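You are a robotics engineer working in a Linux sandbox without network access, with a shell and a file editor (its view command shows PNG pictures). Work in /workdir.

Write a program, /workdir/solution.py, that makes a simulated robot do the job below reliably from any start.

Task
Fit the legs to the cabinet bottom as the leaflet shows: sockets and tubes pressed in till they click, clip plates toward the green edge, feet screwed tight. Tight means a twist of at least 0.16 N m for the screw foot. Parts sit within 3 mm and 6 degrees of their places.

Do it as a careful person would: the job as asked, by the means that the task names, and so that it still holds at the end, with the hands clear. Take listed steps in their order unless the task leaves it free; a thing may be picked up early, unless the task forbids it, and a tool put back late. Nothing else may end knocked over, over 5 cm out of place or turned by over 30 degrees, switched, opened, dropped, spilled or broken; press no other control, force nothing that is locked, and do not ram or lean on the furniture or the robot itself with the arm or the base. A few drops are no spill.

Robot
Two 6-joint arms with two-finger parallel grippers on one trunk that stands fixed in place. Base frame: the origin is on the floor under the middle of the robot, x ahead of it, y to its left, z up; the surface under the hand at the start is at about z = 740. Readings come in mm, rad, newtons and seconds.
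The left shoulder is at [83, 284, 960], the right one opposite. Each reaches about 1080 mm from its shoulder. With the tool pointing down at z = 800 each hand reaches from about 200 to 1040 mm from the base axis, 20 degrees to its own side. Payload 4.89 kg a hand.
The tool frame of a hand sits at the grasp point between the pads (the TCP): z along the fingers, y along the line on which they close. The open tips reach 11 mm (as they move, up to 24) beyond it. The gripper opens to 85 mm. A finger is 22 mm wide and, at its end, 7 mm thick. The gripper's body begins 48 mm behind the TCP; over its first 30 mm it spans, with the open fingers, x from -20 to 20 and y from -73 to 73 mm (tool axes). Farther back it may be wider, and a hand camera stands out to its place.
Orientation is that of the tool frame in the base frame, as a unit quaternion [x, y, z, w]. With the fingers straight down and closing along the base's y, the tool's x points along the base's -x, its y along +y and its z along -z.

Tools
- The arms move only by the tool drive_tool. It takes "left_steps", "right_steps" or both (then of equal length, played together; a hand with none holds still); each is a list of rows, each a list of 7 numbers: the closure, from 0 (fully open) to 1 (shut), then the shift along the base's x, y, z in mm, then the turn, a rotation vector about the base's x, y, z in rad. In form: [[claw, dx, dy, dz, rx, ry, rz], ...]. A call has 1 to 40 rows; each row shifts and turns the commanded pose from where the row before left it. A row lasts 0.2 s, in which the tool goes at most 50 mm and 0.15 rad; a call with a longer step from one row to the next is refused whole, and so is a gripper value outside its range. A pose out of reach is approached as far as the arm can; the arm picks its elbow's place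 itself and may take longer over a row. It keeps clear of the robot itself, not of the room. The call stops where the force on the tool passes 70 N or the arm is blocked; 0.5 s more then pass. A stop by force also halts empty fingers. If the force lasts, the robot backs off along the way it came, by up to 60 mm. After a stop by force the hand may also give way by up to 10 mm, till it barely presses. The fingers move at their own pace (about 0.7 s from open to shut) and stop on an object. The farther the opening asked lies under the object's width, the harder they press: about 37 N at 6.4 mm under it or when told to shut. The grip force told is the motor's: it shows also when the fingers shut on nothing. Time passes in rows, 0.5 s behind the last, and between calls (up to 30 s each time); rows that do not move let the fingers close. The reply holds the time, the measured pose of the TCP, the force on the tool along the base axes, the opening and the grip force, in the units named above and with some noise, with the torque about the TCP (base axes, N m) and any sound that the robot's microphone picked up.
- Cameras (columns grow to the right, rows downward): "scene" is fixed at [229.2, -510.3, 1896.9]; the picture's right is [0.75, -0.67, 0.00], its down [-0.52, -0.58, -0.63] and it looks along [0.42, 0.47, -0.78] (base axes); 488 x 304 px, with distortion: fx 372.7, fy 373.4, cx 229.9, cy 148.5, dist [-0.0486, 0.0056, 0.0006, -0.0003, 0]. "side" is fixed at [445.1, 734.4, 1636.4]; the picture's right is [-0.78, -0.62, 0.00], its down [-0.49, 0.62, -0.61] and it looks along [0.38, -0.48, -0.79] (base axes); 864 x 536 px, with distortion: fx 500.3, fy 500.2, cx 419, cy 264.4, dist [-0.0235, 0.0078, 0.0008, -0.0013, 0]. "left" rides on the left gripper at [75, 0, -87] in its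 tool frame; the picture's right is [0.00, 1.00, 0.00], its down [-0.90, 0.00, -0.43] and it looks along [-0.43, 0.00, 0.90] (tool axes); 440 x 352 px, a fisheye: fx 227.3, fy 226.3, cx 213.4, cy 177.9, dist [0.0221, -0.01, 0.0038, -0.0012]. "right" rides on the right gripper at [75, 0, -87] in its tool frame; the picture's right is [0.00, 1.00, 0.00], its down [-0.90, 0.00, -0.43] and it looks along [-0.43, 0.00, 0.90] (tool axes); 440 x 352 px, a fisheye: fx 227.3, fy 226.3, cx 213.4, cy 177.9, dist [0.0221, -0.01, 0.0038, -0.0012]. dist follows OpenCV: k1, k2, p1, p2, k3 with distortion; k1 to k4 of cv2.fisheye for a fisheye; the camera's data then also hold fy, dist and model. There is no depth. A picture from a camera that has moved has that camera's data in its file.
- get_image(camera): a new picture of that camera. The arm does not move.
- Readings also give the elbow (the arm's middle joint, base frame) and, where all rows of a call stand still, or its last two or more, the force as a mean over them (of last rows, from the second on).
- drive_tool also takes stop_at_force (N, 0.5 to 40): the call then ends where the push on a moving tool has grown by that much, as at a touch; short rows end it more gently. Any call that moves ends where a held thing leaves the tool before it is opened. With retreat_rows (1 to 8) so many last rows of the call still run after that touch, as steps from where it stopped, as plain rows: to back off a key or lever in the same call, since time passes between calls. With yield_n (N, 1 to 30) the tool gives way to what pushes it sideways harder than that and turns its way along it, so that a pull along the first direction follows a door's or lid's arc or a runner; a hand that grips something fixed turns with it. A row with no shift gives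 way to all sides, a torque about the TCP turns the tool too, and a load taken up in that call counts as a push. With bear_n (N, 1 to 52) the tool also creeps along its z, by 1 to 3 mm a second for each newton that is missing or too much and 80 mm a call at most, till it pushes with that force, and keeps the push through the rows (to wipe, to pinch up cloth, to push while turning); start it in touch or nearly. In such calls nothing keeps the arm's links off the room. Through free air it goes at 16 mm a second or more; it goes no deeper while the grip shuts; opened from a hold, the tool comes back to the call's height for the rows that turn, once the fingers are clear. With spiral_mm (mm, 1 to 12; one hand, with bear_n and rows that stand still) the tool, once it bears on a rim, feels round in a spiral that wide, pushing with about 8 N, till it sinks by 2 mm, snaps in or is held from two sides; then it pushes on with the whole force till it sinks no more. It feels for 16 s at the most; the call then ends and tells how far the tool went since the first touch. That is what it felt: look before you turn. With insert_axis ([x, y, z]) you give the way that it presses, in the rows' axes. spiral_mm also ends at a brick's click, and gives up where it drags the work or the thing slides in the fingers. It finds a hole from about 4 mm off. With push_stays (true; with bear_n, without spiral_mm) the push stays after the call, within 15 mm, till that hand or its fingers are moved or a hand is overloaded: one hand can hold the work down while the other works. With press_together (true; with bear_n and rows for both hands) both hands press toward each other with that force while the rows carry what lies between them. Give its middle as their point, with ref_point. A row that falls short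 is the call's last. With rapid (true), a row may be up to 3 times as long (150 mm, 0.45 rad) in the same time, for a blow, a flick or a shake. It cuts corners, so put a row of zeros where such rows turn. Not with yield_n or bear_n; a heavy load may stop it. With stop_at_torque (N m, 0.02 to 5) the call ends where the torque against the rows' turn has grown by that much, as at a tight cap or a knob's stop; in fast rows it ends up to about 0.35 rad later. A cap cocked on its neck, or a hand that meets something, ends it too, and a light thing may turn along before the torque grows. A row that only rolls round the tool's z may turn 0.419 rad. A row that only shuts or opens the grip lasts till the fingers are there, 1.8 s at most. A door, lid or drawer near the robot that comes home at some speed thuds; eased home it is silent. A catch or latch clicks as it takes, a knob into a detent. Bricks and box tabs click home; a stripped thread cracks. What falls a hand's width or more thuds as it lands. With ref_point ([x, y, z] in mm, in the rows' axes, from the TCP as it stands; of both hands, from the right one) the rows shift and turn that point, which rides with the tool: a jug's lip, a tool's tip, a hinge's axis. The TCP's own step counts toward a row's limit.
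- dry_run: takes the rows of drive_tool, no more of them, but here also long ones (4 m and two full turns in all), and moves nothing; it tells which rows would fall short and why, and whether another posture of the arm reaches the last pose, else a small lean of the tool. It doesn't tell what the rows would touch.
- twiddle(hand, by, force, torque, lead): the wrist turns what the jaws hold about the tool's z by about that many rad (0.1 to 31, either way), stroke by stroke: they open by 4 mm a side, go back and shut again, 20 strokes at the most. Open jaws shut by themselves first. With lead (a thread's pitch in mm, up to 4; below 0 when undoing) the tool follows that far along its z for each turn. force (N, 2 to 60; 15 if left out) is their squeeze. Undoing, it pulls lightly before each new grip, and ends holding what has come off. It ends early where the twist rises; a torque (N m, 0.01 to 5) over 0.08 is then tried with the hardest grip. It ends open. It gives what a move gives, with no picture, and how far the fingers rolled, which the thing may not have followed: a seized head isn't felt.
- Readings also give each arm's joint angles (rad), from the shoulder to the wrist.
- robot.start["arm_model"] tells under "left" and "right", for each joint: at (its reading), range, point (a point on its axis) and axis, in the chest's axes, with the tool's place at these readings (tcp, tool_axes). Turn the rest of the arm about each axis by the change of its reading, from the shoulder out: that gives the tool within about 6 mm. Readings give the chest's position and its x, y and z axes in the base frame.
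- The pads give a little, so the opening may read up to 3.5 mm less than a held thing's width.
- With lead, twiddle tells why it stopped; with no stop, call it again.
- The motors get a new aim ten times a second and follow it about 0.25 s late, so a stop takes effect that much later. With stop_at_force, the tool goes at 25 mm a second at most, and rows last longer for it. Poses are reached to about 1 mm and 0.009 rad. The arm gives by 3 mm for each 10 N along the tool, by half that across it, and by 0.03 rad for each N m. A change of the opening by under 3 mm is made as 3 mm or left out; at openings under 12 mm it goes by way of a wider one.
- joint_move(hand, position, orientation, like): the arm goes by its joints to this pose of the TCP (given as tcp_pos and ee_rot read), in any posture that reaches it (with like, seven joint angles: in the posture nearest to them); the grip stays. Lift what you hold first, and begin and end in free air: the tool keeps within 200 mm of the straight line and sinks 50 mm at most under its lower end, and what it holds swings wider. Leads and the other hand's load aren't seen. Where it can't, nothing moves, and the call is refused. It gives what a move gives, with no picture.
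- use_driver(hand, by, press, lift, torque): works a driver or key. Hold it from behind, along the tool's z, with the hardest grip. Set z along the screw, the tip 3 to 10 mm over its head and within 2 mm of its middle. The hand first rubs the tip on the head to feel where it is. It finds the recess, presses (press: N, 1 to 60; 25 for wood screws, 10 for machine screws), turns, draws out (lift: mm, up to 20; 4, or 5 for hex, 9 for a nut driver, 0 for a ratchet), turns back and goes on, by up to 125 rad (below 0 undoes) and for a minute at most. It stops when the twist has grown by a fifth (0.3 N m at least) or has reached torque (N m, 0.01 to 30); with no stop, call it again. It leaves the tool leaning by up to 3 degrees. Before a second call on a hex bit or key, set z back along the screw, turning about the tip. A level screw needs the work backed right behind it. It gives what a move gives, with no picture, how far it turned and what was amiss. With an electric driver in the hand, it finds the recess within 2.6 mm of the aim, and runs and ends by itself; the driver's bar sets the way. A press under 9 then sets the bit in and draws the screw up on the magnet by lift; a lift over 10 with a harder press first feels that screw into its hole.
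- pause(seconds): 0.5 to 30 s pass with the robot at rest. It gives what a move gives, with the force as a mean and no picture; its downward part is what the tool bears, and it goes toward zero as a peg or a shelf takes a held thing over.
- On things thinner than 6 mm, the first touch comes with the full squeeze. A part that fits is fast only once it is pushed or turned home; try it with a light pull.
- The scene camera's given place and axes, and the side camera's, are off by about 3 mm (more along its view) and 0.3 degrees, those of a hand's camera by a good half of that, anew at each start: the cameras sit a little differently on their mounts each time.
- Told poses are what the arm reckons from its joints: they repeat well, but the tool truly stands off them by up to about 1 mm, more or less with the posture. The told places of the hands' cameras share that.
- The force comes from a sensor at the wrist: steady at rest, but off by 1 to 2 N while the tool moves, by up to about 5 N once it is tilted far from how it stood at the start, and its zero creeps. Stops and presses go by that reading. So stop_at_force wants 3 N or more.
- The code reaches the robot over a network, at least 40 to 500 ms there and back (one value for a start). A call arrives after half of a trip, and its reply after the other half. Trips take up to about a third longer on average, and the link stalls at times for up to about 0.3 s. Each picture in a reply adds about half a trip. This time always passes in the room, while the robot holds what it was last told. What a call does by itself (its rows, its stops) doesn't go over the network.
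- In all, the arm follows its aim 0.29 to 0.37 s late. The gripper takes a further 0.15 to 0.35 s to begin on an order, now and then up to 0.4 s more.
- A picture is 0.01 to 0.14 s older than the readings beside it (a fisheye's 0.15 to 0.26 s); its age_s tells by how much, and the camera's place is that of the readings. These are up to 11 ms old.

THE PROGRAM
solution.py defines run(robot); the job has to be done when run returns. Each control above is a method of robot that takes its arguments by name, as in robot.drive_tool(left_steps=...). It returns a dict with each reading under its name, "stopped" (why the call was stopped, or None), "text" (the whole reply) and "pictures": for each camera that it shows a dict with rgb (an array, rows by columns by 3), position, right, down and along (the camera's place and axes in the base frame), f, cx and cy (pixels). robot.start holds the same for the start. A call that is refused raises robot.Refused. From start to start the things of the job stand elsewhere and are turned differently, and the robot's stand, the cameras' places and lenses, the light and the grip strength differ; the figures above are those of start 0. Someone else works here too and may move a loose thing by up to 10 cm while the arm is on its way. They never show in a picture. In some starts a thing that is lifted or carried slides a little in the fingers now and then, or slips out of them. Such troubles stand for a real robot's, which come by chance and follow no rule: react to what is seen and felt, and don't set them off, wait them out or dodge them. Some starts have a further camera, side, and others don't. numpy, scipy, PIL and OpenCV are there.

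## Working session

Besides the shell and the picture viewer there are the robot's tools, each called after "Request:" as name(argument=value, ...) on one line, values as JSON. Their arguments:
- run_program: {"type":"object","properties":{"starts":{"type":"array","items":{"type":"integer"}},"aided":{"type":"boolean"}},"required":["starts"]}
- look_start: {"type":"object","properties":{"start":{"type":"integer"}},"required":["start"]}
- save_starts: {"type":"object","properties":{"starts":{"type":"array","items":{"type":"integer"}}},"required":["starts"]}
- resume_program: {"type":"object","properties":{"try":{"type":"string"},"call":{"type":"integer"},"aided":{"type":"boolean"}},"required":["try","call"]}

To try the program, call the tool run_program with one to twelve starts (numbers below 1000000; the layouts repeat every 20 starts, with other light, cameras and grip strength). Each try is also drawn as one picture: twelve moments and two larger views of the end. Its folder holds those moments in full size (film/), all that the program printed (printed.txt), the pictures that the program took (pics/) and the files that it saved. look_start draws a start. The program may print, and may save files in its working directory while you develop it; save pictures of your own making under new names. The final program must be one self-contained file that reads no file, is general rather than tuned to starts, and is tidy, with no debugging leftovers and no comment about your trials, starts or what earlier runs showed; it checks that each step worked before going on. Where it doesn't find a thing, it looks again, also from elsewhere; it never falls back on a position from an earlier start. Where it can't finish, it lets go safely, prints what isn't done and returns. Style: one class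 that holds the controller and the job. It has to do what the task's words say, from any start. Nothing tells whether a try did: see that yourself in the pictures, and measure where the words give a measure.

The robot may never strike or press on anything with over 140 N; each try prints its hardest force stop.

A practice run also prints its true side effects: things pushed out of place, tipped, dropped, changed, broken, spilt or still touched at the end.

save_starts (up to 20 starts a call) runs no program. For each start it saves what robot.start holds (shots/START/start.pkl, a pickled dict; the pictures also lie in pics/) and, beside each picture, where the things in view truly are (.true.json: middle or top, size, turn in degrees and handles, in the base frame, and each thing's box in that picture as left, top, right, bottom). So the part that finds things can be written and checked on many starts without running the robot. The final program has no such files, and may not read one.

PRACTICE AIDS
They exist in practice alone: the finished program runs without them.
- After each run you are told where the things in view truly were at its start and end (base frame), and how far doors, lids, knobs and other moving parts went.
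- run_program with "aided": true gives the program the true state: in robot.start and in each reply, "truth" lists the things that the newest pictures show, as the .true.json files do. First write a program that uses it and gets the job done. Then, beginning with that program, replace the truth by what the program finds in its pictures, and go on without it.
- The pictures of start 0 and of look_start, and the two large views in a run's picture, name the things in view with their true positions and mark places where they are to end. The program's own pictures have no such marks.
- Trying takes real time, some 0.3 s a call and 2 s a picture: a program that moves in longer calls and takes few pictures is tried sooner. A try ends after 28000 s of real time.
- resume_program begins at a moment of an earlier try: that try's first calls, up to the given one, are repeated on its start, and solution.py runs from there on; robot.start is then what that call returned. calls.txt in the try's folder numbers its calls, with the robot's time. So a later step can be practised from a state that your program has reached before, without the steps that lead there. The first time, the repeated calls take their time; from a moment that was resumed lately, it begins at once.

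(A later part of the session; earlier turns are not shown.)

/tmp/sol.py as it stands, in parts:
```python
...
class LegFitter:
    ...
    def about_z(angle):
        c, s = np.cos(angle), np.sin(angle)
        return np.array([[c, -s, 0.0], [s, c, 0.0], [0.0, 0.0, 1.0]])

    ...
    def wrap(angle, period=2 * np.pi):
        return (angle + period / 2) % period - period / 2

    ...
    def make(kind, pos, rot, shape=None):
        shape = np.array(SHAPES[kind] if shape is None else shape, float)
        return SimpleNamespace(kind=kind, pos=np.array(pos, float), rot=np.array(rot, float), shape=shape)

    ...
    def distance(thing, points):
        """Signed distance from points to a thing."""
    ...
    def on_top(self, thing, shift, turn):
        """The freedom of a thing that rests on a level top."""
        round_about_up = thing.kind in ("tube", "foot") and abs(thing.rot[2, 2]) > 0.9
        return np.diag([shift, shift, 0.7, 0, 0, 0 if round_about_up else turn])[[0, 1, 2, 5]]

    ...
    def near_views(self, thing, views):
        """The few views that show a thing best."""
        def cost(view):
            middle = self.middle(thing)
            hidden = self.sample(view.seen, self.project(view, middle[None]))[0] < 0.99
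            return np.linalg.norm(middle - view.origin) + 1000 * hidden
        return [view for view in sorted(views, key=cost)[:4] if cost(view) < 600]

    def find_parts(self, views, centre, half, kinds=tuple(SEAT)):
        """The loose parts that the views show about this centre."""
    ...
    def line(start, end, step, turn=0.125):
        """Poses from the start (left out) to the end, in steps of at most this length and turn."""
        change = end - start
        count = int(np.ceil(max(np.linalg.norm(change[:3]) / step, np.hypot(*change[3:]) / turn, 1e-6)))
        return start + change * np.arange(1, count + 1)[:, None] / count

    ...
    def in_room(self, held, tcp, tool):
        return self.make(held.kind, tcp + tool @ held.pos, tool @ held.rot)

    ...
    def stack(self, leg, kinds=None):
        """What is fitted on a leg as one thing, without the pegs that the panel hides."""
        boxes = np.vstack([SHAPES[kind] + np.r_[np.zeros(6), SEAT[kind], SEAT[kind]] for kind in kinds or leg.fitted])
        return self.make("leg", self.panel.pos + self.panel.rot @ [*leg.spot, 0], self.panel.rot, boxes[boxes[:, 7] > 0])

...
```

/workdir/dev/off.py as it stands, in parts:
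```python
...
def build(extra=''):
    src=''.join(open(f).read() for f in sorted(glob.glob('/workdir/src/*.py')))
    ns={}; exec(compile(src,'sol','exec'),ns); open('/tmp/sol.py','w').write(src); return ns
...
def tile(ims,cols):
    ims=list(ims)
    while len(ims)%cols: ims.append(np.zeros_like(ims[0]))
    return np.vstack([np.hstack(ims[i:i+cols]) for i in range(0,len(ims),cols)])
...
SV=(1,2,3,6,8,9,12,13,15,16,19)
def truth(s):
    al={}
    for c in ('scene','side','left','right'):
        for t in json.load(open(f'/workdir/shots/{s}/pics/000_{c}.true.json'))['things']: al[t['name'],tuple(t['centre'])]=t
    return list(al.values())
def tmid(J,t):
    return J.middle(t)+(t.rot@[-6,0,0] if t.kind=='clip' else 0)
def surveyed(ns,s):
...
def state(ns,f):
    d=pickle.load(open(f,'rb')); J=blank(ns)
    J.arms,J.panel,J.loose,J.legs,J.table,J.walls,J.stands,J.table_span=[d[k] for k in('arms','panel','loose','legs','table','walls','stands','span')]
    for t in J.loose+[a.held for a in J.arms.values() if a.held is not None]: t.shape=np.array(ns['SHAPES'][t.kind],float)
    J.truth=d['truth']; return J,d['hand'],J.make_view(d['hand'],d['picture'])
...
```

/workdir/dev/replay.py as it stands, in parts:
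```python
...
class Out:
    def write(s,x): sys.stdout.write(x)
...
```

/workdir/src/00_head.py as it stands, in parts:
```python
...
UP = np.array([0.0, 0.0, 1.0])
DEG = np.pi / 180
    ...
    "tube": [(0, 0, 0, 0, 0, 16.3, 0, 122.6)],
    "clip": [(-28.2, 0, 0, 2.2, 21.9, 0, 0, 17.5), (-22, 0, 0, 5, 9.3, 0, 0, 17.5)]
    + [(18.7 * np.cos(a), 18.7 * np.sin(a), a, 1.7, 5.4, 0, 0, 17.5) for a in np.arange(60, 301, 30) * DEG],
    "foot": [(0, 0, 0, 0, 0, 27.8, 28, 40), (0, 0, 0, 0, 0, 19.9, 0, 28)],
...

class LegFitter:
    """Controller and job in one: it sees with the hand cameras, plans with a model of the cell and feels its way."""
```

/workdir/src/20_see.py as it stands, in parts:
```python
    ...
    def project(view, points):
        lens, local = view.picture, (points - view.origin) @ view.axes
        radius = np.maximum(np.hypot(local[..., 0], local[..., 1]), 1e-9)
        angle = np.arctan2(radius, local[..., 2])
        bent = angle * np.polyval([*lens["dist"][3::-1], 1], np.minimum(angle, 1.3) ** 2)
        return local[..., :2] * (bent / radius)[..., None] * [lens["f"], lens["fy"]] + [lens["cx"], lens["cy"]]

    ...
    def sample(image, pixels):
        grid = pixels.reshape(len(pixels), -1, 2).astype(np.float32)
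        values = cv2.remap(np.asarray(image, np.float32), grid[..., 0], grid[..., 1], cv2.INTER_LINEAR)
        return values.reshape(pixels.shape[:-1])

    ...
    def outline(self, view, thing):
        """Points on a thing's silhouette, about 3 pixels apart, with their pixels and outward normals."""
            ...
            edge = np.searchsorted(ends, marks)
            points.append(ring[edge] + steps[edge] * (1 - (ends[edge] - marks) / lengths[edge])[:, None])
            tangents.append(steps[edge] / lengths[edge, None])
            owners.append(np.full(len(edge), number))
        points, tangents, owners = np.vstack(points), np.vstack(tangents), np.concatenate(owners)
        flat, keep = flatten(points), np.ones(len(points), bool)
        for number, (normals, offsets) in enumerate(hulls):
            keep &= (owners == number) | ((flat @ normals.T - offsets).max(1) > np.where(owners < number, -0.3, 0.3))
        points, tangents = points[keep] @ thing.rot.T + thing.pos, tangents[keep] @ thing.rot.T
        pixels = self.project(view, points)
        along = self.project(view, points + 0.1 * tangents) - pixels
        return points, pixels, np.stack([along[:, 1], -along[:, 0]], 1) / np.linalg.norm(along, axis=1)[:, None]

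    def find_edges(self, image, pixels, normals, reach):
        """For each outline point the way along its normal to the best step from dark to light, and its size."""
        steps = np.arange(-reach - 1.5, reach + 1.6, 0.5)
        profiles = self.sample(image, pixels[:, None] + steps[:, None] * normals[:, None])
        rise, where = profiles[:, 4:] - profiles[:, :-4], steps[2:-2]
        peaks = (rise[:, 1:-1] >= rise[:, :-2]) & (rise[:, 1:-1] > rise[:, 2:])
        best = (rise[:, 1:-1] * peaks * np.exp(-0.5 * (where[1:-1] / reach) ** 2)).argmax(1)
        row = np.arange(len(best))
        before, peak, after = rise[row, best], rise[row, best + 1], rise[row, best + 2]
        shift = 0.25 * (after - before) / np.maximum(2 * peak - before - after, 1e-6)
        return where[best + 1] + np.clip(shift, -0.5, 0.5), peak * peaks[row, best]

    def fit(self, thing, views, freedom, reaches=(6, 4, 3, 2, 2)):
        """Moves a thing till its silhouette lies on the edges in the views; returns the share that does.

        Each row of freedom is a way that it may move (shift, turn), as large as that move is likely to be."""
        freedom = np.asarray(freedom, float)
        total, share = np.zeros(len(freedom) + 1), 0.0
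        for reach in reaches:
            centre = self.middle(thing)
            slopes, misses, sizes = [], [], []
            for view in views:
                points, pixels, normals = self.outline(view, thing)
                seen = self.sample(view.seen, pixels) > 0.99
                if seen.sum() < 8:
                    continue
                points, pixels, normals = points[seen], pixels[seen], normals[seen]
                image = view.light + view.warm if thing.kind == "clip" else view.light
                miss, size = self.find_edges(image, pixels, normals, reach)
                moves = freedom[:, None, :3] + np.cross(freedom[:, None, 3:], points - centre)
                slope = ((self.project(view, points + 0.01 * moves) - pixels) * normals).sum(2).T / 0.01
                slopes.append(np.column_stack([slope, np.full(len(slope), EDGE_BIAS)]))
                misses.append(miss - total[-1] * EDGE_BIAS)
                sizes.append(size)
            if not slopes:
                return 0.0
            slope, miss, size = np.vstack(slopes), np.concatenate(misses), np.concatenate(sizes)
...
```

View /tmp/c.png

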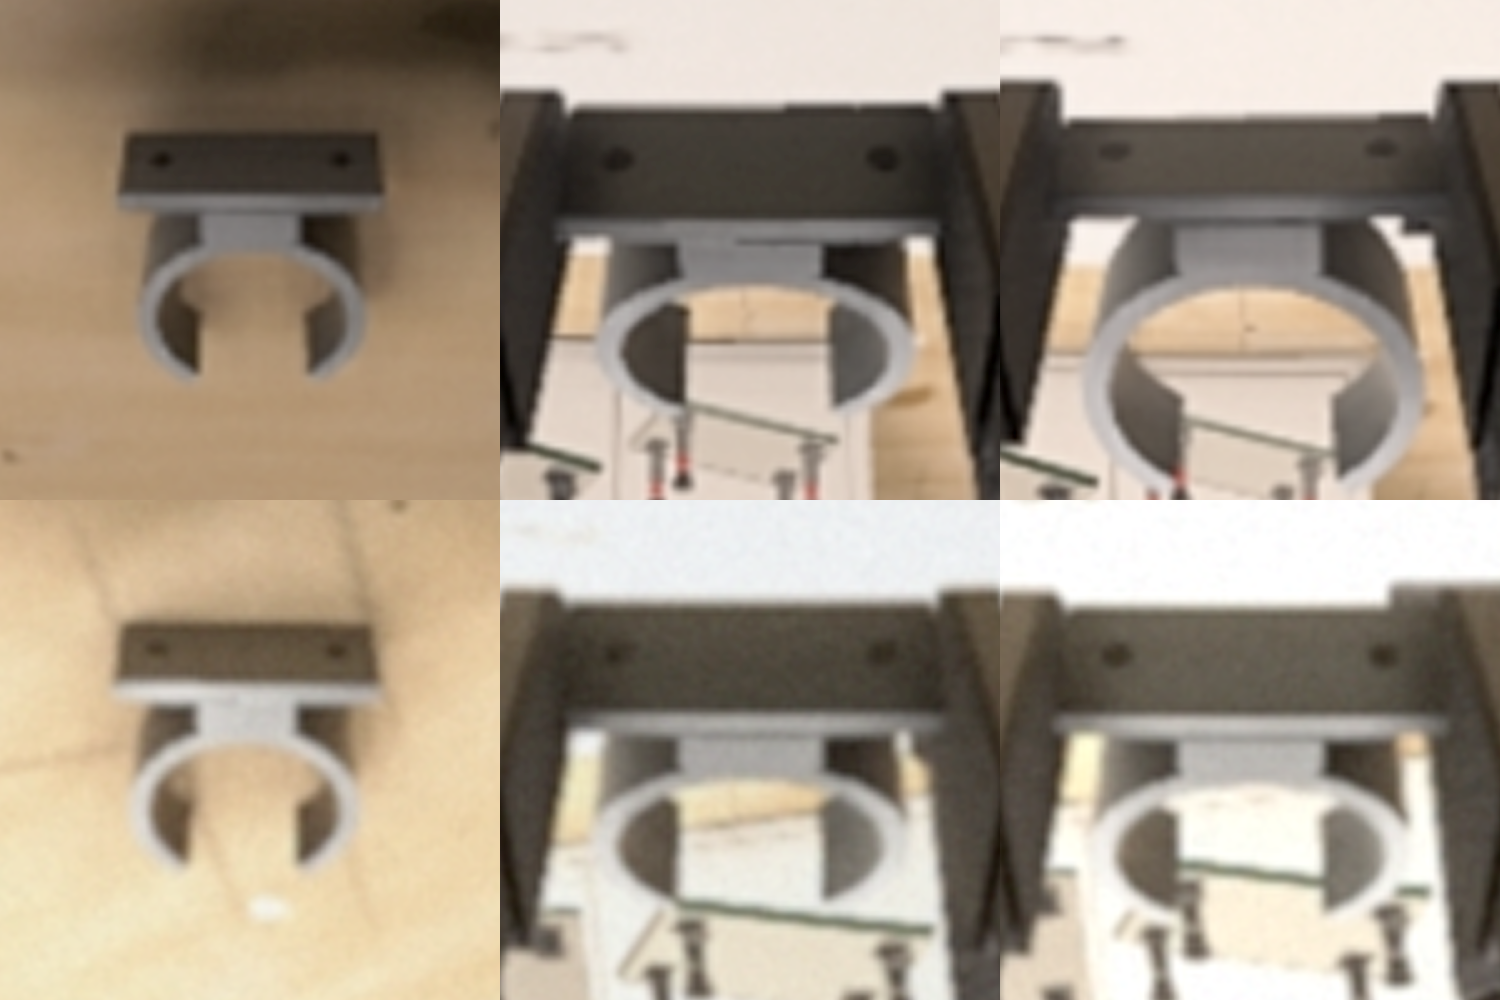

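```bash
cd /workdir && python3 - <<'E'
import re
p='src/20_see.py'; s=open(p).read()
s=s.replace('''    def find_edges(self,''','''    def clip_edges(self, view, clip):
        """Like outline, for a clip: its top may be as bright as the ground, so only its dark sides are followed."""
        eye, top = (view.origin - clip.pos) @ clip.rot, clip.shape[0, 7]
        corners = np.column_stack([CLIP_CONTOUR, np.zeros(len(CLIP_CONTOUR))])
        sides = np.roll(corners, -1, 0) - corners
        facing = (np.cross(sides, UP) * (eye - corners)).sum(1) > 0
        strokes = [stroke for corner, side in zip(corners[facing], sides[facing])
                   for stroke in ((corner, side), (corner + side + top * UP, -side))]
        for corner, after in zip(corners[facing != np.roll(facing, 1)], facing[facing != np.roll(facing, 1)]):
            strokes.append((corner + top * UP, -top * UP) if after else (corner, top * UP))
        counts = [max(round(np.linalg.norm(way) / 2), 1) for _, way in strokes]
        points = np.array([start + way * (i + 0.5) / n for (start, way), n in zip(strokes, counts) for i in range(n)])
        tangents = np.repeat([way / np.linalg.norm(way) for _, way in strokes], counts, 0)
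        shares = np.linspace(0.1, 1, 10)[:, None] * (top - points[:, 2]) / np.maximum(eye[2] - points[:, 2], top)
        sight = (points + shares[..., None] * (eye - points)) @ clip.rot.T + clip.pos
        open_to_view = self.distance(clip, sight).min(0) > -0.6
        return self.edge_marks(view, clip, points[open_to_view], -tangents[open_to_view] * -1)

    def edge_marks(self, view, thing, points, tangents):
        """Points on a thing's edges in the room and in a view, and the normals there from dark to light."""
        points, tangents = points @ thing.rot.T + thing.pos, tangents @ thing.rot.T
        pixels = self.project(view, points)
        along = self.project(view, points + 0.1 * tangents) - pixels
        return points, pixels, np.stack([along[:, 1], -along[:, 0]], 1) / np.linalg.norm(along, axis=1)[:, None]

    def find_edges(self,''').replace("-tangents[open_to_view] * -1","-tangents[open_to_view]")
old=s[s.index("        points, tangents = points[keep] @ thing.rot.T"):s.index("    def clip_edges")]
s=s.replace(old,"        return self.edge_marks(view, thing, points[keep], tangents[keep])\n\n")
s=s.replace('''points, pixels, normals = self.outline(view, thing)
                seen''','''points, pixels, normals = (self.clip_edges if thing.kind == "clip" else self.outline)(view, thing)
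                seen''')
s=s.replace('''                image = view.light + view.warm if thing.kind == "clip" else view.light
                miss, size = self.find_edges(image,''','''                miss, size = self.find_edges(view.light,''')
open(p,'w').write(s)
p='src/00_head.py'; s=open(p).read()
s=s.replace('''

class LegFitter''','''CLIP_HALF = [(-30.2, 0), (-30.2, -21.9), (-26.2, -21.9), (-26.2, -9)]
CLIP_HALF += [(radius * np.cos(a), radius * np.sin(a)) for radius, angles in ((20, (-153, -45)), (17, (-45, -174)))
              for a in np.linspace(*angles, 12) * DEG]
CLIP_CONTOUR = np.vstack([CLIP_HALF, np.array(CLIP_HALF[:0:-1]) * [1, -1]])


class LegFitter''')
open(p,'w').write(s)
E
cat > /tmp/c.py <<'E'
import sys; sys.path.insert(0,'/workdir/dev')
from off import *
ns=build()
ims=[]
for f in ['runs/011_start0/look0208.pkl','runs/011_start0/look0214.pkl','runs/011_start0/look0222.pkl','runs/011_start8/look0214.pkl','runs/011_start8/look0220.pkl','runs/011_start8/look0230.pkl']:
    J,h,v=state(ns,'/workdir/'+f); a=J.arms[h]
    t=J.in_room(a.held,v.tcp,v.tool) if a.held is not None else min([p for p in J.loose if p.kind=='clip'],key=lambda p:np.linalg.norm(p.pos-v.origin))
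    x,y,z=v.tool.T
    fr=J.on_top(t,3,.1) if a.held is None else [np.r_[3*x,0,0,0],np.r_[3*z,0,0,0],np.r_[0,0,0,.1*y],np.r_[.3*y,0,0,0],np.r_[0,0,0,.005*x],np.r_[0,0,0,.005*z]]
    if '222' in f: R=Rotation.from_rotvec([0,-.33,0]).as_matrix(); t.pos=v.tcp+[0,0,-15]+R@(t.pos-v.tcp-[0,0,-15]); t.rot=R@t.rot
    sh=J.fit(t,[v],fr,(10,6,4,3,2,2))
    q=min([q for q in J.truth if 'clip' in q['name']],key=lambda q:np.linalg.norm(t.pos-q['centre']))
    print(f,'%.2f'%sh,(tmid(J,t)-q['centre']).round(1),np.degrees(np.arccos(t.rot[2,2])).round(1),q['tilt'],'bias %.2f'%t.bias)
    pts,px,nr=J.clip_edges(v,t); c=(px.min(0)+px.max(0))/2; size=100; out=500; sc=out/size
    M=np.array([[sc,0,out/2-sc*c[0]],[0,sc,out/2-sc*c[1]]])
    im=cv2.warpAffine(v.picture['rgb'][...,::-1].copy(),M,(out,out),flags=cv2.INTER_CUBIC)
    for u,n in zip(px,nr):
        a=M@np.r_[u,1]; cv2.line(im,tuple(a.round().astype(int).tolist()),tuple((a+6*n).round().astype(int).tolist()),(0,255,0),1); cv2.circle(im,tuple(a.round().astype(int).tolist()),1,(0,0,255),-1)
    ims.append(im)
cv2.imwrite('/tmp/c.png',tile(ims,3))
E
python3 /tmp/c.py
```

```text
runs/011_start0/look0208.pkl 0.67 [ 2.3 -0.3  0.4] 0.0 0 bias -0.11
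runs/011_start0/look0214.pkl 0.55 [ 2.5 -0.3  1.3] 0.7 0 bias -0.04
runs/011_start0/look0222.pkl 0.46 [ 0.8 -0.9  2. ] 17.0 19 bias 0.02
runs/011_start8/look0214.pkl 0.66 [ 0.4 -1.2  1.1] 0.0 0 bias -0.17
runs/011_start8/look0220.pkl 0.58 [ 2.9 -0.6  0. ] 1.9 0 bias -0.12
runs/011_start8/look0230.pkl 0.54 [ 4.  -0.9 -0.5] 6.2 4 bias -0.00
```

View /tmp/c.png

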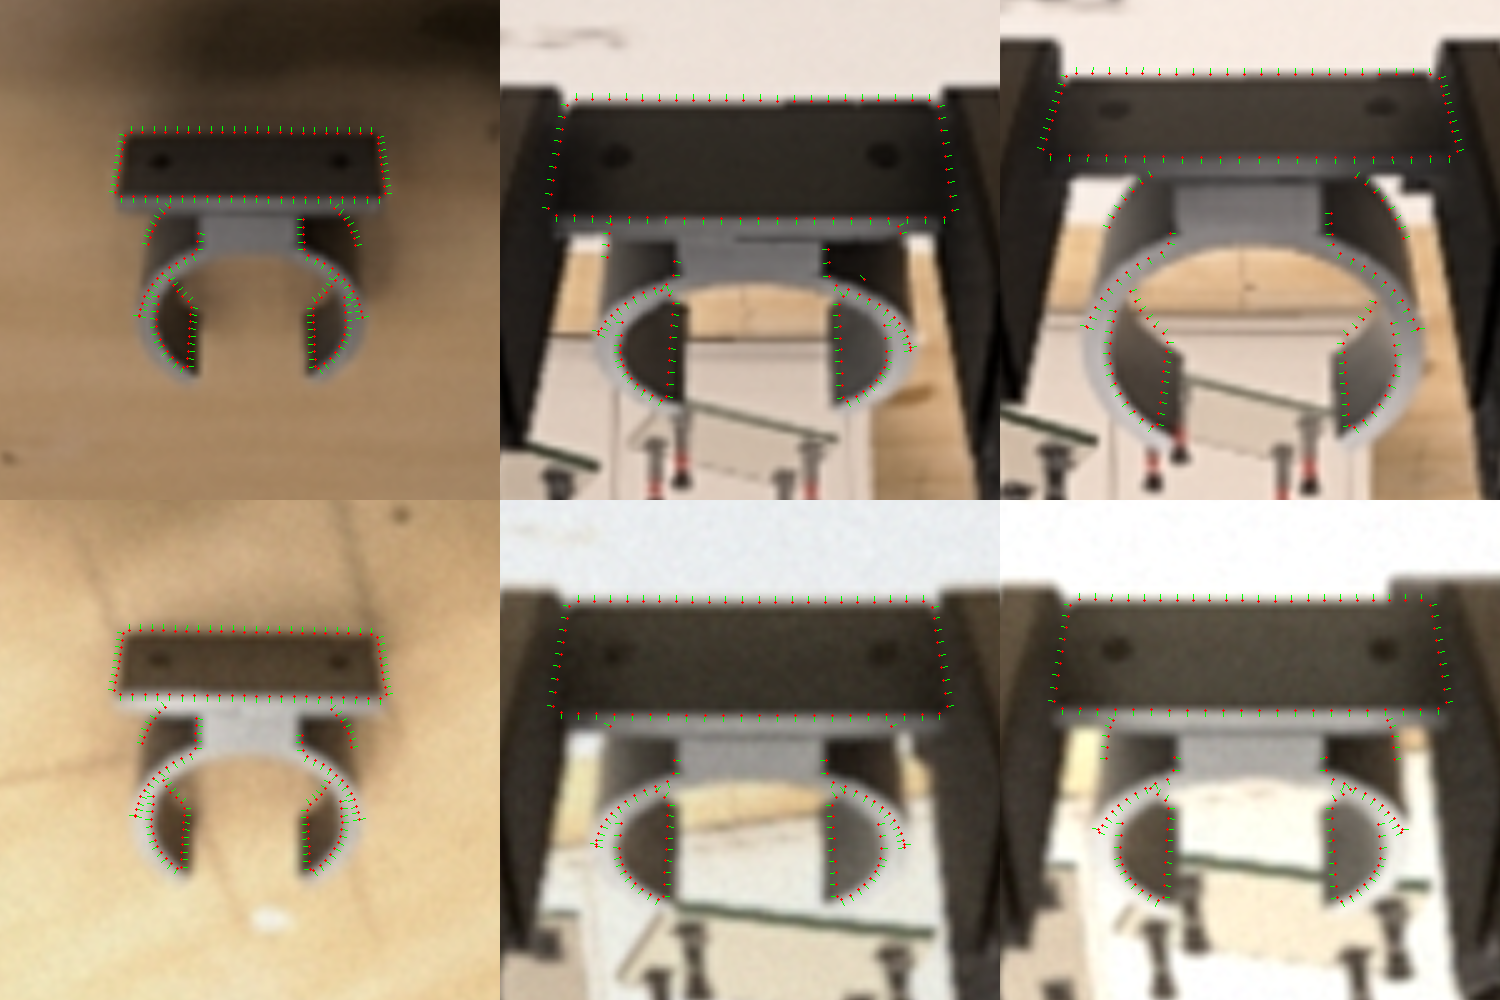

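```bash
cd /workdir && python3 - <<'E'
p='src/20_see.py'; s=open(p).read()
old=s[s.index("        shares = np.linspace(0.1, 1, 10)"):s.index("    def edge_marks")]
s=s.replace(old,'''        sight = ((eye - points) * ((top - points[:, 2:]) / np.maximum(eye[2] - points[:, 2:], top)))[:, None]
        apart, skew = corners - points[:, None], np.cross(sight, sides)[..., 2] + 1e-9
        far, along = np.cross(apart, sides)[..., 2] / skew, np.cross(apart, sight)[..., 2] / skew
        shown = ~np.any((far > 0.02) & (far < 1) & (along > 0) & (along < 1), 1)
        return self.edge_marks(view, clip, points[shown], -tangents[shown])

''')
open(p,'w').write(s)
E
cat > dev/clipshape.py <<'E'
import sys; sys.path.insert(0,'/workdir/dev')
from off import *
ns=build(); DEG=np.pi/180
def contour(p):
    xo,xi,w,nk,ro,ri,ta,h=p
    a0=-180+np.degrees(np.arcsin(nk/ro))
    H=[(xo,0),(xo,-w),(xi,-w),(xi,-nk)]+[(r*np.cos(a),r*np.sin(a)) for r,an in((ro,(a0,-ta)),(ri,(-ta,-174))) for a in np.linspace(*an,12)*DEG]
    return np.vstack([H,np.array(H[:0:-1])*[1,-1]])
D=[]
for f in ['011_start0/look0208','011_start0/look0214','011_start8/look0214','011_start8/look0220','010_start8/look0217','010_start8/look0223']:
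    J,h,v=state(ns,'/workdir/runs/'+f+'.pkl'); a=J.arms[h]
    t=J.in_room(a.held,v.tcp,v.tool) if a.held is not None else min([p for p in J.loose if p.kind=='clip'],key=lambda p:np.linalg.norm(p.pos-v.origin))
    D.append((J,[v],t,f))
for s in SV:
    J,V=surveyed(ns,s)
    for q in truth(s):
        if 'clip' in q['name']:
            R=J.about_z(np.radians(q['yaw']+90)); t=J.make('clip',np.r_[q['centre'][:2],J.table]+R@[6,0,0],R); D.append((J,J.near_views(t,V),t,s))
p=np.array([-30.2,-26.2,21.9,9,20,17,41,17.5])
def setp(p,t): ns['CLIP_CONTOUR']=contour(p); t.shape[:,7]=p[7]
for it in range(6):
    A=np.diag([1,1,30,1,1,1,.1,1.])*.5; b=np.zeros(8); sh=[]
    for J,V,t,f in D:
        setp(p,t); sh.append(J.fit(t,V,np.diag([2,2,.7,0,0,.1])[[0,1,2,5]],(4,3,2,2)))
        rows=[];ms=[];ws=[]
        for v in V:
            setp(p,t); P,px,n=J.clip_edges(v,t); ok=J.sample(v.seen,px)>.99
            if ok.sum()<8: continue
            m,sz=J.find_edges(v.light,px,n,2); cols=[]
            for k in range(8):
                q=p.copy(); q[k]+=.01; setp(q,t); P2,px2,n2=J.clip_edges(v,t)
                j=np.linalg.norm(P[:,None]-P2,axis=2).argmin(1); d=((px2[j]-px)*n).sum(1)/.01; ok&=np.linalg.norm(P2[j]-P,axis=1)<.05; cols.append(d)
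            for mv in (np.eye(3)[0]*2,np.eye(3)[1]*2,np.eye(3)[2]*.7,np.cross([0,0,.1],P-t.pos)): cols.append(((J.project(v,P+.01*mv)-px)*n).sum(1)/.01)
            cols.append(np.full(len(m),.2))
            rows.append(np.array(cols).T[ok]); ms.append(m[ok]); ws.append((np.clip((sz-.03)/.1,0,1)/(1+(m/.8)**2)**2)[ok])
        if not rows: continue
        S=np.vstack(rows); m=np.concatenate(ms); w=np.concatenate(ws)*(4 if len(V)==1 else 1)
        H=S.T*w@S; g=S.T*w@m; H[8:,8:]+=np.eye(5); K=H[:8,8:]@np.linalg.inv(H[8:,8:]); A+=H[:8,:8]-K@H[8:,:8]; b+=g[:8]-K@g[8:]
    p+=np.linalg.solve(A,b); print(p.round(2),np.round(sh[:6],2),np.mean(sh[6:]).round(2),np.min(sh[6:]).round(2))
print([round(t.bias,2) for J,V,t,f in D])
E
time python3 dev/clipshape.py
```

```text
[-30.22 -26.02  21.78   8.73  20.4   17.11  37.97  17.2 ] [0.66 0.56 0.64 0.51 0.64 0.61] 0.49 0.37
[-30.26 -25.91  21.74   8.57  20.59  17.14  36.71  17.14] [0.8  0.77 0.75 0.7  0.74 0.76] 0.53 0.4
[-30.3  -25.85  21.73   8.51  20.68  17.14  36.33  17.08] [0.81 0.81 0.79 0.75 0.78 0.78] 0.54 0.41
[-30.35 -25.82  21.71   8.5   20.74  17.13  36.22  17.04] [0.82 0.8  0.79 0.77 0.79 0.77] 0.54 0.41
[-30.38 -25.79  21.7    8.49  20.78  17.11  36.2   17.  ] [0.82 0.79 0.8  0.78 0.79 0.76] 0.54 0.42
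[-30.41 -25.77  21.7    8.48  20.8   17.1   36.2   16.97] [0.82 0.79 0.8  0.78 0.79 0.76] 0.54 0.42
[np.float64(-0.02), np.float64(0.02), np.float64(-0.03), np.float64(-0.12), np.float64(-0.07), np.float64(-0.03), np.float64(0.1), np.float64(0.11), np.float64(0.1), np.float64(0.07), np.float64(0.09), np.float64(-0.08), np.float64(0.18), np.float64(0.18), np.float64(0.11), np.float64(0.04), np.float64(-0.04), np.float64(0.01), np.float64(0.07), np.float64(0.13), np.float64(-0.0), np.float64(0.14), np.float64(0.05), np.float64(0.07), np.float64(0.12), np.float64(0.01), np.float64(0.03), np.float64(0.21)]
real	0m23.749s
user	0m23.377s
sys	0m0.515s
```

```bash
cd /workdir && python3 - <<'E'
p='src/00_head.py'; s=open(p).read()
old=s[s.index("CLIP_HALF = "):s.index("class LegFitter")]
s=s.replace(old,'''# The clip's ground plan: half of it from the plate round the open ring, then the whole.
CLIP_HALF = [(-30.3, 0), (-30.3, -21.7), (-25.8, -21.7), (-25.8, -8.5)]
CLIP_HALF += [(radius * np.cos(a), radius * np.sin(a)) for radius, ends in ((20.7, (-155.8, -36)), (17.1, (-36, -174)))
              for a in np.linspace(*ends, 12) * DEG]
CLIP_CONTOUR = np.vstack([CLIP_HALF, np.array(CLIP_HALF[:0:-1]) * [1, -1]])


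''')
s=s.replace('''    "clip": [(-28.2, 0, 0, 2.2, 21.9, 0, 0, 17.5), (-22, 0, 0, 5, 9.3, 0, 0, 17.5)]
    + [(18.7 * np.cos(a), 18.7 * np.sin(a), a, 1.7, 5.4, 0, 0, 17.5) for a in np.arange(60, 301, 30) * DEG],''','''    "clip": [(-28.1, 0, 0, 2.2, 21.9, 0, 0.4, 17.4), (-22, 0, 0, 5, 8.5, 0, 0.4, 17.4)]
    + [(18.7 * np.cos(a), 18.7 * np.sin(a), a, 1.7, 5.6, 0, 0.4, 17.4) for a in np.arange(52, 309, 32) * DEG],''')
open(p,'w').write(s)
p='src/20_see.py'; s=open(p).read()
old=s[s.index("        eye, top = (view.origin - clip.pos)"):s.index("        counts = [max(round(np")]
s=s.replace(old,'''        eye, (bottom, top) = (view.origin - clip.pos) @ clip.rot, clip.shape[0, 6:]
        corners, rise = np.column_stack([CLIP_CONTOUR, np.full(len(CLIP_CONTOUR), bottom)]), (top - bottom) * UP
        sides = np.roll(corners, -1, 0) - corners
        facing = (np.cross(sides, UP) * (eye - corners)).sum(1) > 0
        strokes = [stroke for corner, side in zip(corners[facing], sides[facing])
                   for stroke in ((corner, side), (corner + side + rise, -side))]
        strokes += [(corner + rise, -rise) if after else (corner, rise)
                    for corner, before, after in zip(corners, np.roll(facing, 1), facing) if before != after]
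''')
open(p,'w').write(s)
E
cat > /tmp/c2.py <<'E'
import sys; sys.path.insert(0,'/workdir/dev')
from off import *
ns=build()
for f in ['011_start0/look0208','011_start0/look0214','011_start0/look0222','011_start8/look0214','011_start8/look0220','011_start8/look0230','011_start8/look0267','010_start8/look0217','010_start8/look0223']:
    J,h,v=state(ns,'/workdir/runs/'+f+'.pkl'); a=J.arms[h]
    t=J.in_room(a.held,v.tcp,v.tool) if a.held is not None else min([p for p in J.loose if p.kind=='clip'],key=lambda p:np.linalg.norm(p.pos-v.origin))
    x,y,z=v.tool.T
    fr=J.on_top(t,3,.1) if a.held is None else [np.r_[3*x,0,0,0],np.r_[3*z,0,0,0],np.r_[0,0,0,.1*y],np.r_[.3*y,0,0,0],np.r_[0,0,0,.005*x],np.r_[0,0,0,.005*z]]
    if '222' in f: R=Rotation.from_rotvec([0,-.33,0]).as_matrix(); t.pos=v.tcp+[0,0,-15]+R@(t.pos-v.tcp-[0,0,-15]); t.rot=R@t.rot
    sh=J.fit(t,[v],fr,(10,6,4,3,2,2))
    q=min([q for q in J.truth if 'clip' in q['name']],key=lambda q:np.linalg.norm(t.pos-q['centre']))
    print(f,'%.2f'%sh,(tmid(J,t)-q['centre']).round(1),np.degrees(np.arctan2(t.rot[0,2],t.rot[2,2])).round(1),q['tilt'],'bias %.2f'%t.bias)
for s in SV:
    J,V=surveyed(ns,s); t0=time.time(); P=J.find_parts(V,J.panel.pos,(450,650)); T=truth(s); out=[]
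    for side in (1,-1):
        E=[];c=None
        for p in P:
            if (p.pos[1]-175)*side<0: continue
            q=min([q for q in T if p.kind in q['name']],key=lambda q:np.linalg.norm(tmid(J,p)-q['centre'])); e=tmid(J,p)-q['centre']
            if p.kind=='clip': c=(p,e,q)
            else: E.append(e)
        if c: out.append('%.2f along %.1f yaw %.1f'%(c[0].share,(c[1]-np.mean(E,0))@c[0].rot[:,0],J.wrap(np.degrees(np.arctan2(c[0].rot[1,0],c[0].rot[0,0]))-90-c[2]['yaw'],360)))
    print(s,len(P),out,'false',np.round(sorted([c.share for c in J.dbg if c.kind=='clip' and all(c is not p for p in P)])[-3:],2),'%.1fs'%(time.time()-t0))
E
python3 /tmp/c2.py
```

```text
011_start0/look0208 0.83 [ 2.4 -0.3  0.6] 0.0 0 bias -0.01
011_start0/look0214 0.79 [ 2.7 -0.1  1.4] -0.6 0 bias 0.01
011_start0/look0222 0.59 [ 1.7 -0.9  1.7] -17.8 19 bias -0.02
011_start8/look0214 0.79 [ 0.5 -1.3  1.2] 0.0 0 bias -0.06
011_start8/look0220 0.84 [ 1.8 -0.6  0.8] -1.1 0 bias -0.09
011_start8/look0230 0.82 [ 2.7 -0.9  0.3] -5.4 4 bias -0.03
011_start8/look0267 0.76 [ 1.9 -0.4  0.3] -9.1 8 bias 0.04
010_start8/look0217 0.79 [ 0.4 -1.   1.3] 0.0 0 bias -0.11
010_start8/look0223 0.79 [0.9 0.  1.7] -0.3 0 bias -0.04
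1 14 ['0.55 along 1.1 yaw 0.2', '0.55 along 1.0 yaw 0.1'] false [0.12 0.16 0.18] 2.4s
2 12 ['0.60 along 1.0 yaw 0.2', '0.57 along 0.7 yaw -0.2'] false [0.13 0.2  0.21] 2.6s
3 14 ['0.52 along 0.6 yaw 1.0', '0.73 along 0.1 yaw -0.1'] false [0.16 0.18 0.25] 2.6s
6 14 ['0.54 along 0.9 yaw -0.6', '0.49 along 1.4 yaw 0.3'] false [0.18 0.19 0.2 ] 2.5s
8 14 ['0.45 along 0.9 yaw 0.7', '0.59 along 0.4 yaw 0.4'] false [0.18 0.19 0.21] 2.2s
9 14 ['0.53 along 0.5 yaw 0.6', '0.47 along 0.4 yaw -0.4'] false [0.14 0.15 0.19] 2.3s
12 14 ['0.65 along 1.0 yaw 0.3', '0.62 along 1.0 yaw -0.5'] false [0.17 0.19 0.21] 2.4s
13 13 ['0.41 along 0.6 yaw 1.1', '0.61 along 0.9 yaw -0.2'] false [0.14 0.19 0.19] 2.2s
15 14 ['0.52 along 0.6 yaw 0.7', '0.50 along 0.7 yaw -0.3'] false [0.16 0.16 0.18] 2.5s
16 14 ['0.48 along 0.4 yaw 0.1', '0.50 along 0.5 yaw -0.4'] false [0.14 0.14 0.18] 2.6s
19 14 ['0.52 along 1.5 yaw 0.3', '0.56 along 0.6 yaw 0.6'] false [0.17 0.17 0.2 ] 2.6s
```

```bash
cd /workdir && for d in runs/011_start*; do grep -B2 'SET tube' $d/calls.log | cut -c1-170; done; cat > /tmp/c3.py <<'E'
import sys; sys.path.insert(0,'/workdir/dev')
from off import *
ns=build()
for s in (2,13):
    J,V=surveyed(ns,s); P=J.find_parts(V,J.panel.pos,(450,650)); T=truth(s)
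    print(s,len(T),[(p.kind,*p.pos[:2].round(),round(p.share,2)) for p in P])
    for q in T:
        if 'panel' in q['name'] or 'leaflet' in q['name']: continue
        if min(np.linalg.norm(tmid(J,p)-q['centre']) for p in P)>8: print('missed',q['name'],q['centre'],[(c.kind,round(c.share,2),round(c.score,2)) for c in J.dbg if np.linalg.norm((c.pos-q['centre'])[:2])<20])
E
python3 /tmp/c3.py
```

```text
133 327.2 l 13 {'stop_at_force': 4.0} [877.6, 360.6, 871.3] [-0.4 -9.4  0.1] F [0.0, 0.8, 1.0] T -0.01 w 33.6 36.4 ["stopped in row 6 (left hand): the force on the tool c
134 330.2 l 10 {'bear_n': 46.0} [877.7, 360.2, 868.1] [ -0.5 -10.2   0.4] F [-10.6, 0.6, 43.9] T -0.02 w 33.6 37.1 ['heard: snap']
134 SET tube rear left rim False click True off [ 0.4 -0.4 -0.6]
--
154 375.1 l 13 {'stop_at_force': 4.0} [714.6, 361.9, 876.1] [-0.2  0.2  0.1] F [0.2, 0.1, 0.6] T 0.02 w 33.3 36.2 ["stopped in row 4 (left hand): the force on the tool ch
155 378.1 l 10 {'bear_n': 46.0} [714.9, 361.7, 873.6] [-0.2 -0.3  0.2] F [-7.1, 0.6, 44.0] T -0.02 w 33.3 36.7 ['heard: snap']
155 SET tube front left rim False click True off [ 0.8 -0.3  3.4]
--
176 427.1 r 13 {'stop_at_force': 4.0} [876.8, -18.6, 870.4] [ 9.7 -9.5  0.1] F [-0.1, -0.7, 0.6] T -0.01 w 33.6 36.6 ["stopped in row 7 (right hand): the force on the too
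177 430.1 r 10 {'bear_n': 46.0} [876.3, -18.6, 867.0] [  9.8 -10.4   0. ] F [-9.3, -4.7, 44.1] T 0.02 w 33.6 36.8 ['heard: snap']
177 SET tube rear right rim False click True off [-0.3 -0.1 -1.1]
--
197 476.5 r 13 {'stop_at_force': 4.0} [711.4, -17.2, 871.4] [ 19.9 -19.2   0. ] F [0.2, -0.8, -0.3] T 0.02 w 33.6 36.5 ["stopped in row 7 (right hand): the force on the t
198 479.6 r 10 {'bear_n': 46.0} [711.6, -17.4, 868.1] [ 19.8 -20.6  -0.2] F [-8.0, -5.7, 43.2] T 0.0 w 33.6 36.7 ['heard: snap']
198 SET tube front right rim False click True off [ 0.7  0.3 -1.1]
135 316.6 l 13 {'stop_at_force': 4.0} [877.6, 357.2, 872.5] [-0.5  0.1 -0.1] F [-0.5, -1.1, -0.2] T -0.01 w 33.6 43.9 ["stopped in row 8 (left hand): the force on the too
136 319.5 l 10 {'bear_n': 46.0} [877.9, 356.8, 871.0] [-0.5 -0.5  0. ] F [-10.7, -0.6, 44.7] T 0.01 w 33.6 43.9 ['heard: snap']
136 SET tube rear left rim False click True off [-0.1 -0.2 -0.9]
--
160 367.5 l 11 {'stop_at_force': 4.0} [713.2, 360.2, 872.2] [ -0.5 -19.2  -0. ] F [-0.4, -0.6, 0.2] T 0.1 w 33.3 44.0 ["stopped in row 4 (left hand): the force on the too
161 370.4 l 10 {'bear_n': 46.0} [712.5, 360.1, 870.5] [ -0.5 -19.9   0.3] F [-11.2, 1.0, 45.8] T 0.12 w 33.3 43.9 ['heard: snap']
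161 SET tube front left rim False click True off [-0.5 -0.5  0. ]
--
182 414.4 r 13 {'stop_at_force': 4.0} [870.5, -22.8, 870.4] [10.  -8.9  0.1] F [-0.4, 0.2, 2.1] T -0.01 w 33.6 44.0 ["stopped in row 6 (right hand): the force on the tool
183 417.4 r 10 {'bear_n': 46.0} [870.0, -22.8, 869.2] [10.  -9.3 -0.1] F [-13.1, -5.4, 44.9] T -0.01 w 33.6 44.0 ['heard: snap']
183 SET tube rear right rim False click True off [-0.9 -0.   1.1]
--
203 459.2 r 13 {'stop_at_force': 4.0} [705.1, -19.7, 870.6] [ 19.5 -29.2   0. ] F [-0.3, 0.1, 2.3] T -0.02 w 33.6 43.4 ["stopped in row 7 (right hand): the force on the t
204 462.1 r 10 {'bear_n': 46.0} [704.4, -20.1, 869.4] [ 19.4 -30.    0.2] F [-7.7, -2.6, 46.1] T -0.02 w 33.6 43.4 ['heard: snap']
204 SET tube front right rim False click True off [-1.1 -0.1  0.9]
2 14 [('socket', np.float64(770.0), np.float64(-135.0), 0.9), ('foot', np.float64(692.0), np.float64(-149.0), 0.9), ('foot', np.float64(629.0), np.float64(-240.0), 0.89), ('foot', np.float64(692.0), np.float64(611.0), 0.89), ('foot', np.float64(642.0), np.float64(511.0), 0.86), ('socket', np.float64(739.0), np.float64(473.0), 0.85), ('tube', np.float64(1019.0), np.float64(-220.0), 0.83), ('tube', np.float64(897.0), np.float64(-120.0), 0.82), ('tube', np.float64(1010.0), np.float64(604.0), 0.79), ('tube', np.float64(953.0), np.float64(524.0), 0.74), ('clip', np.float64(872.0), np.float64(471.0), 0.6), ('clip', np.float64(863.0), np.float64(-197.0), 0.57)]
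missed peg socket [848.0, 637.0, 760.0] [('socket', 0.14, np.float32(0.76)), ('foot', 0.3, np.float32(0.7))]
missed peg socket [759.0, -243.0, 760.0] [('socket', 0.16, np.float32(0.77)), ('foot', 0.27, np.float32(0.67))]
13 15 [('foot', np.float64(639.0), np.float64(-155.0), 0.92), ('foot', np.float64(652.0), np.float64(-249.0), 0.9), ('socket', np.float64(743.0), np.float64(-161.0), 0.9), ('tube', np.float64(946.0), np.float64(-168.0), 0.82), ('tube', np.float64(858.0), np.float64(-287.0), 0.77), ('foot', np.float64(664.0), np.float64(606.0), 0.73), ('socket', np.float64(751.0), np.float64(613.0), 0.73), ('socket', np.float64(743.0), np.float64(502.0), 0.72), ('foot', np.float64(635.0), np.float64(494.0), 0.69), ('tube', np.float64(923.0), np.float64(508.0), 0.65), ('clip', np.float64(854.0), np.float64(-135.0), 0.61), ('tube', np.float64(984.0), np.float64(517.0), 0.56), ('clip', np.float64(838.0), np.float64(563.0), 0.41)]
missed peg socket [748.0, -287.0, 760.0] [('socket', 0.2, np.float32(0.72)), ('foot', 0.31, np.float32(0.69))]
```

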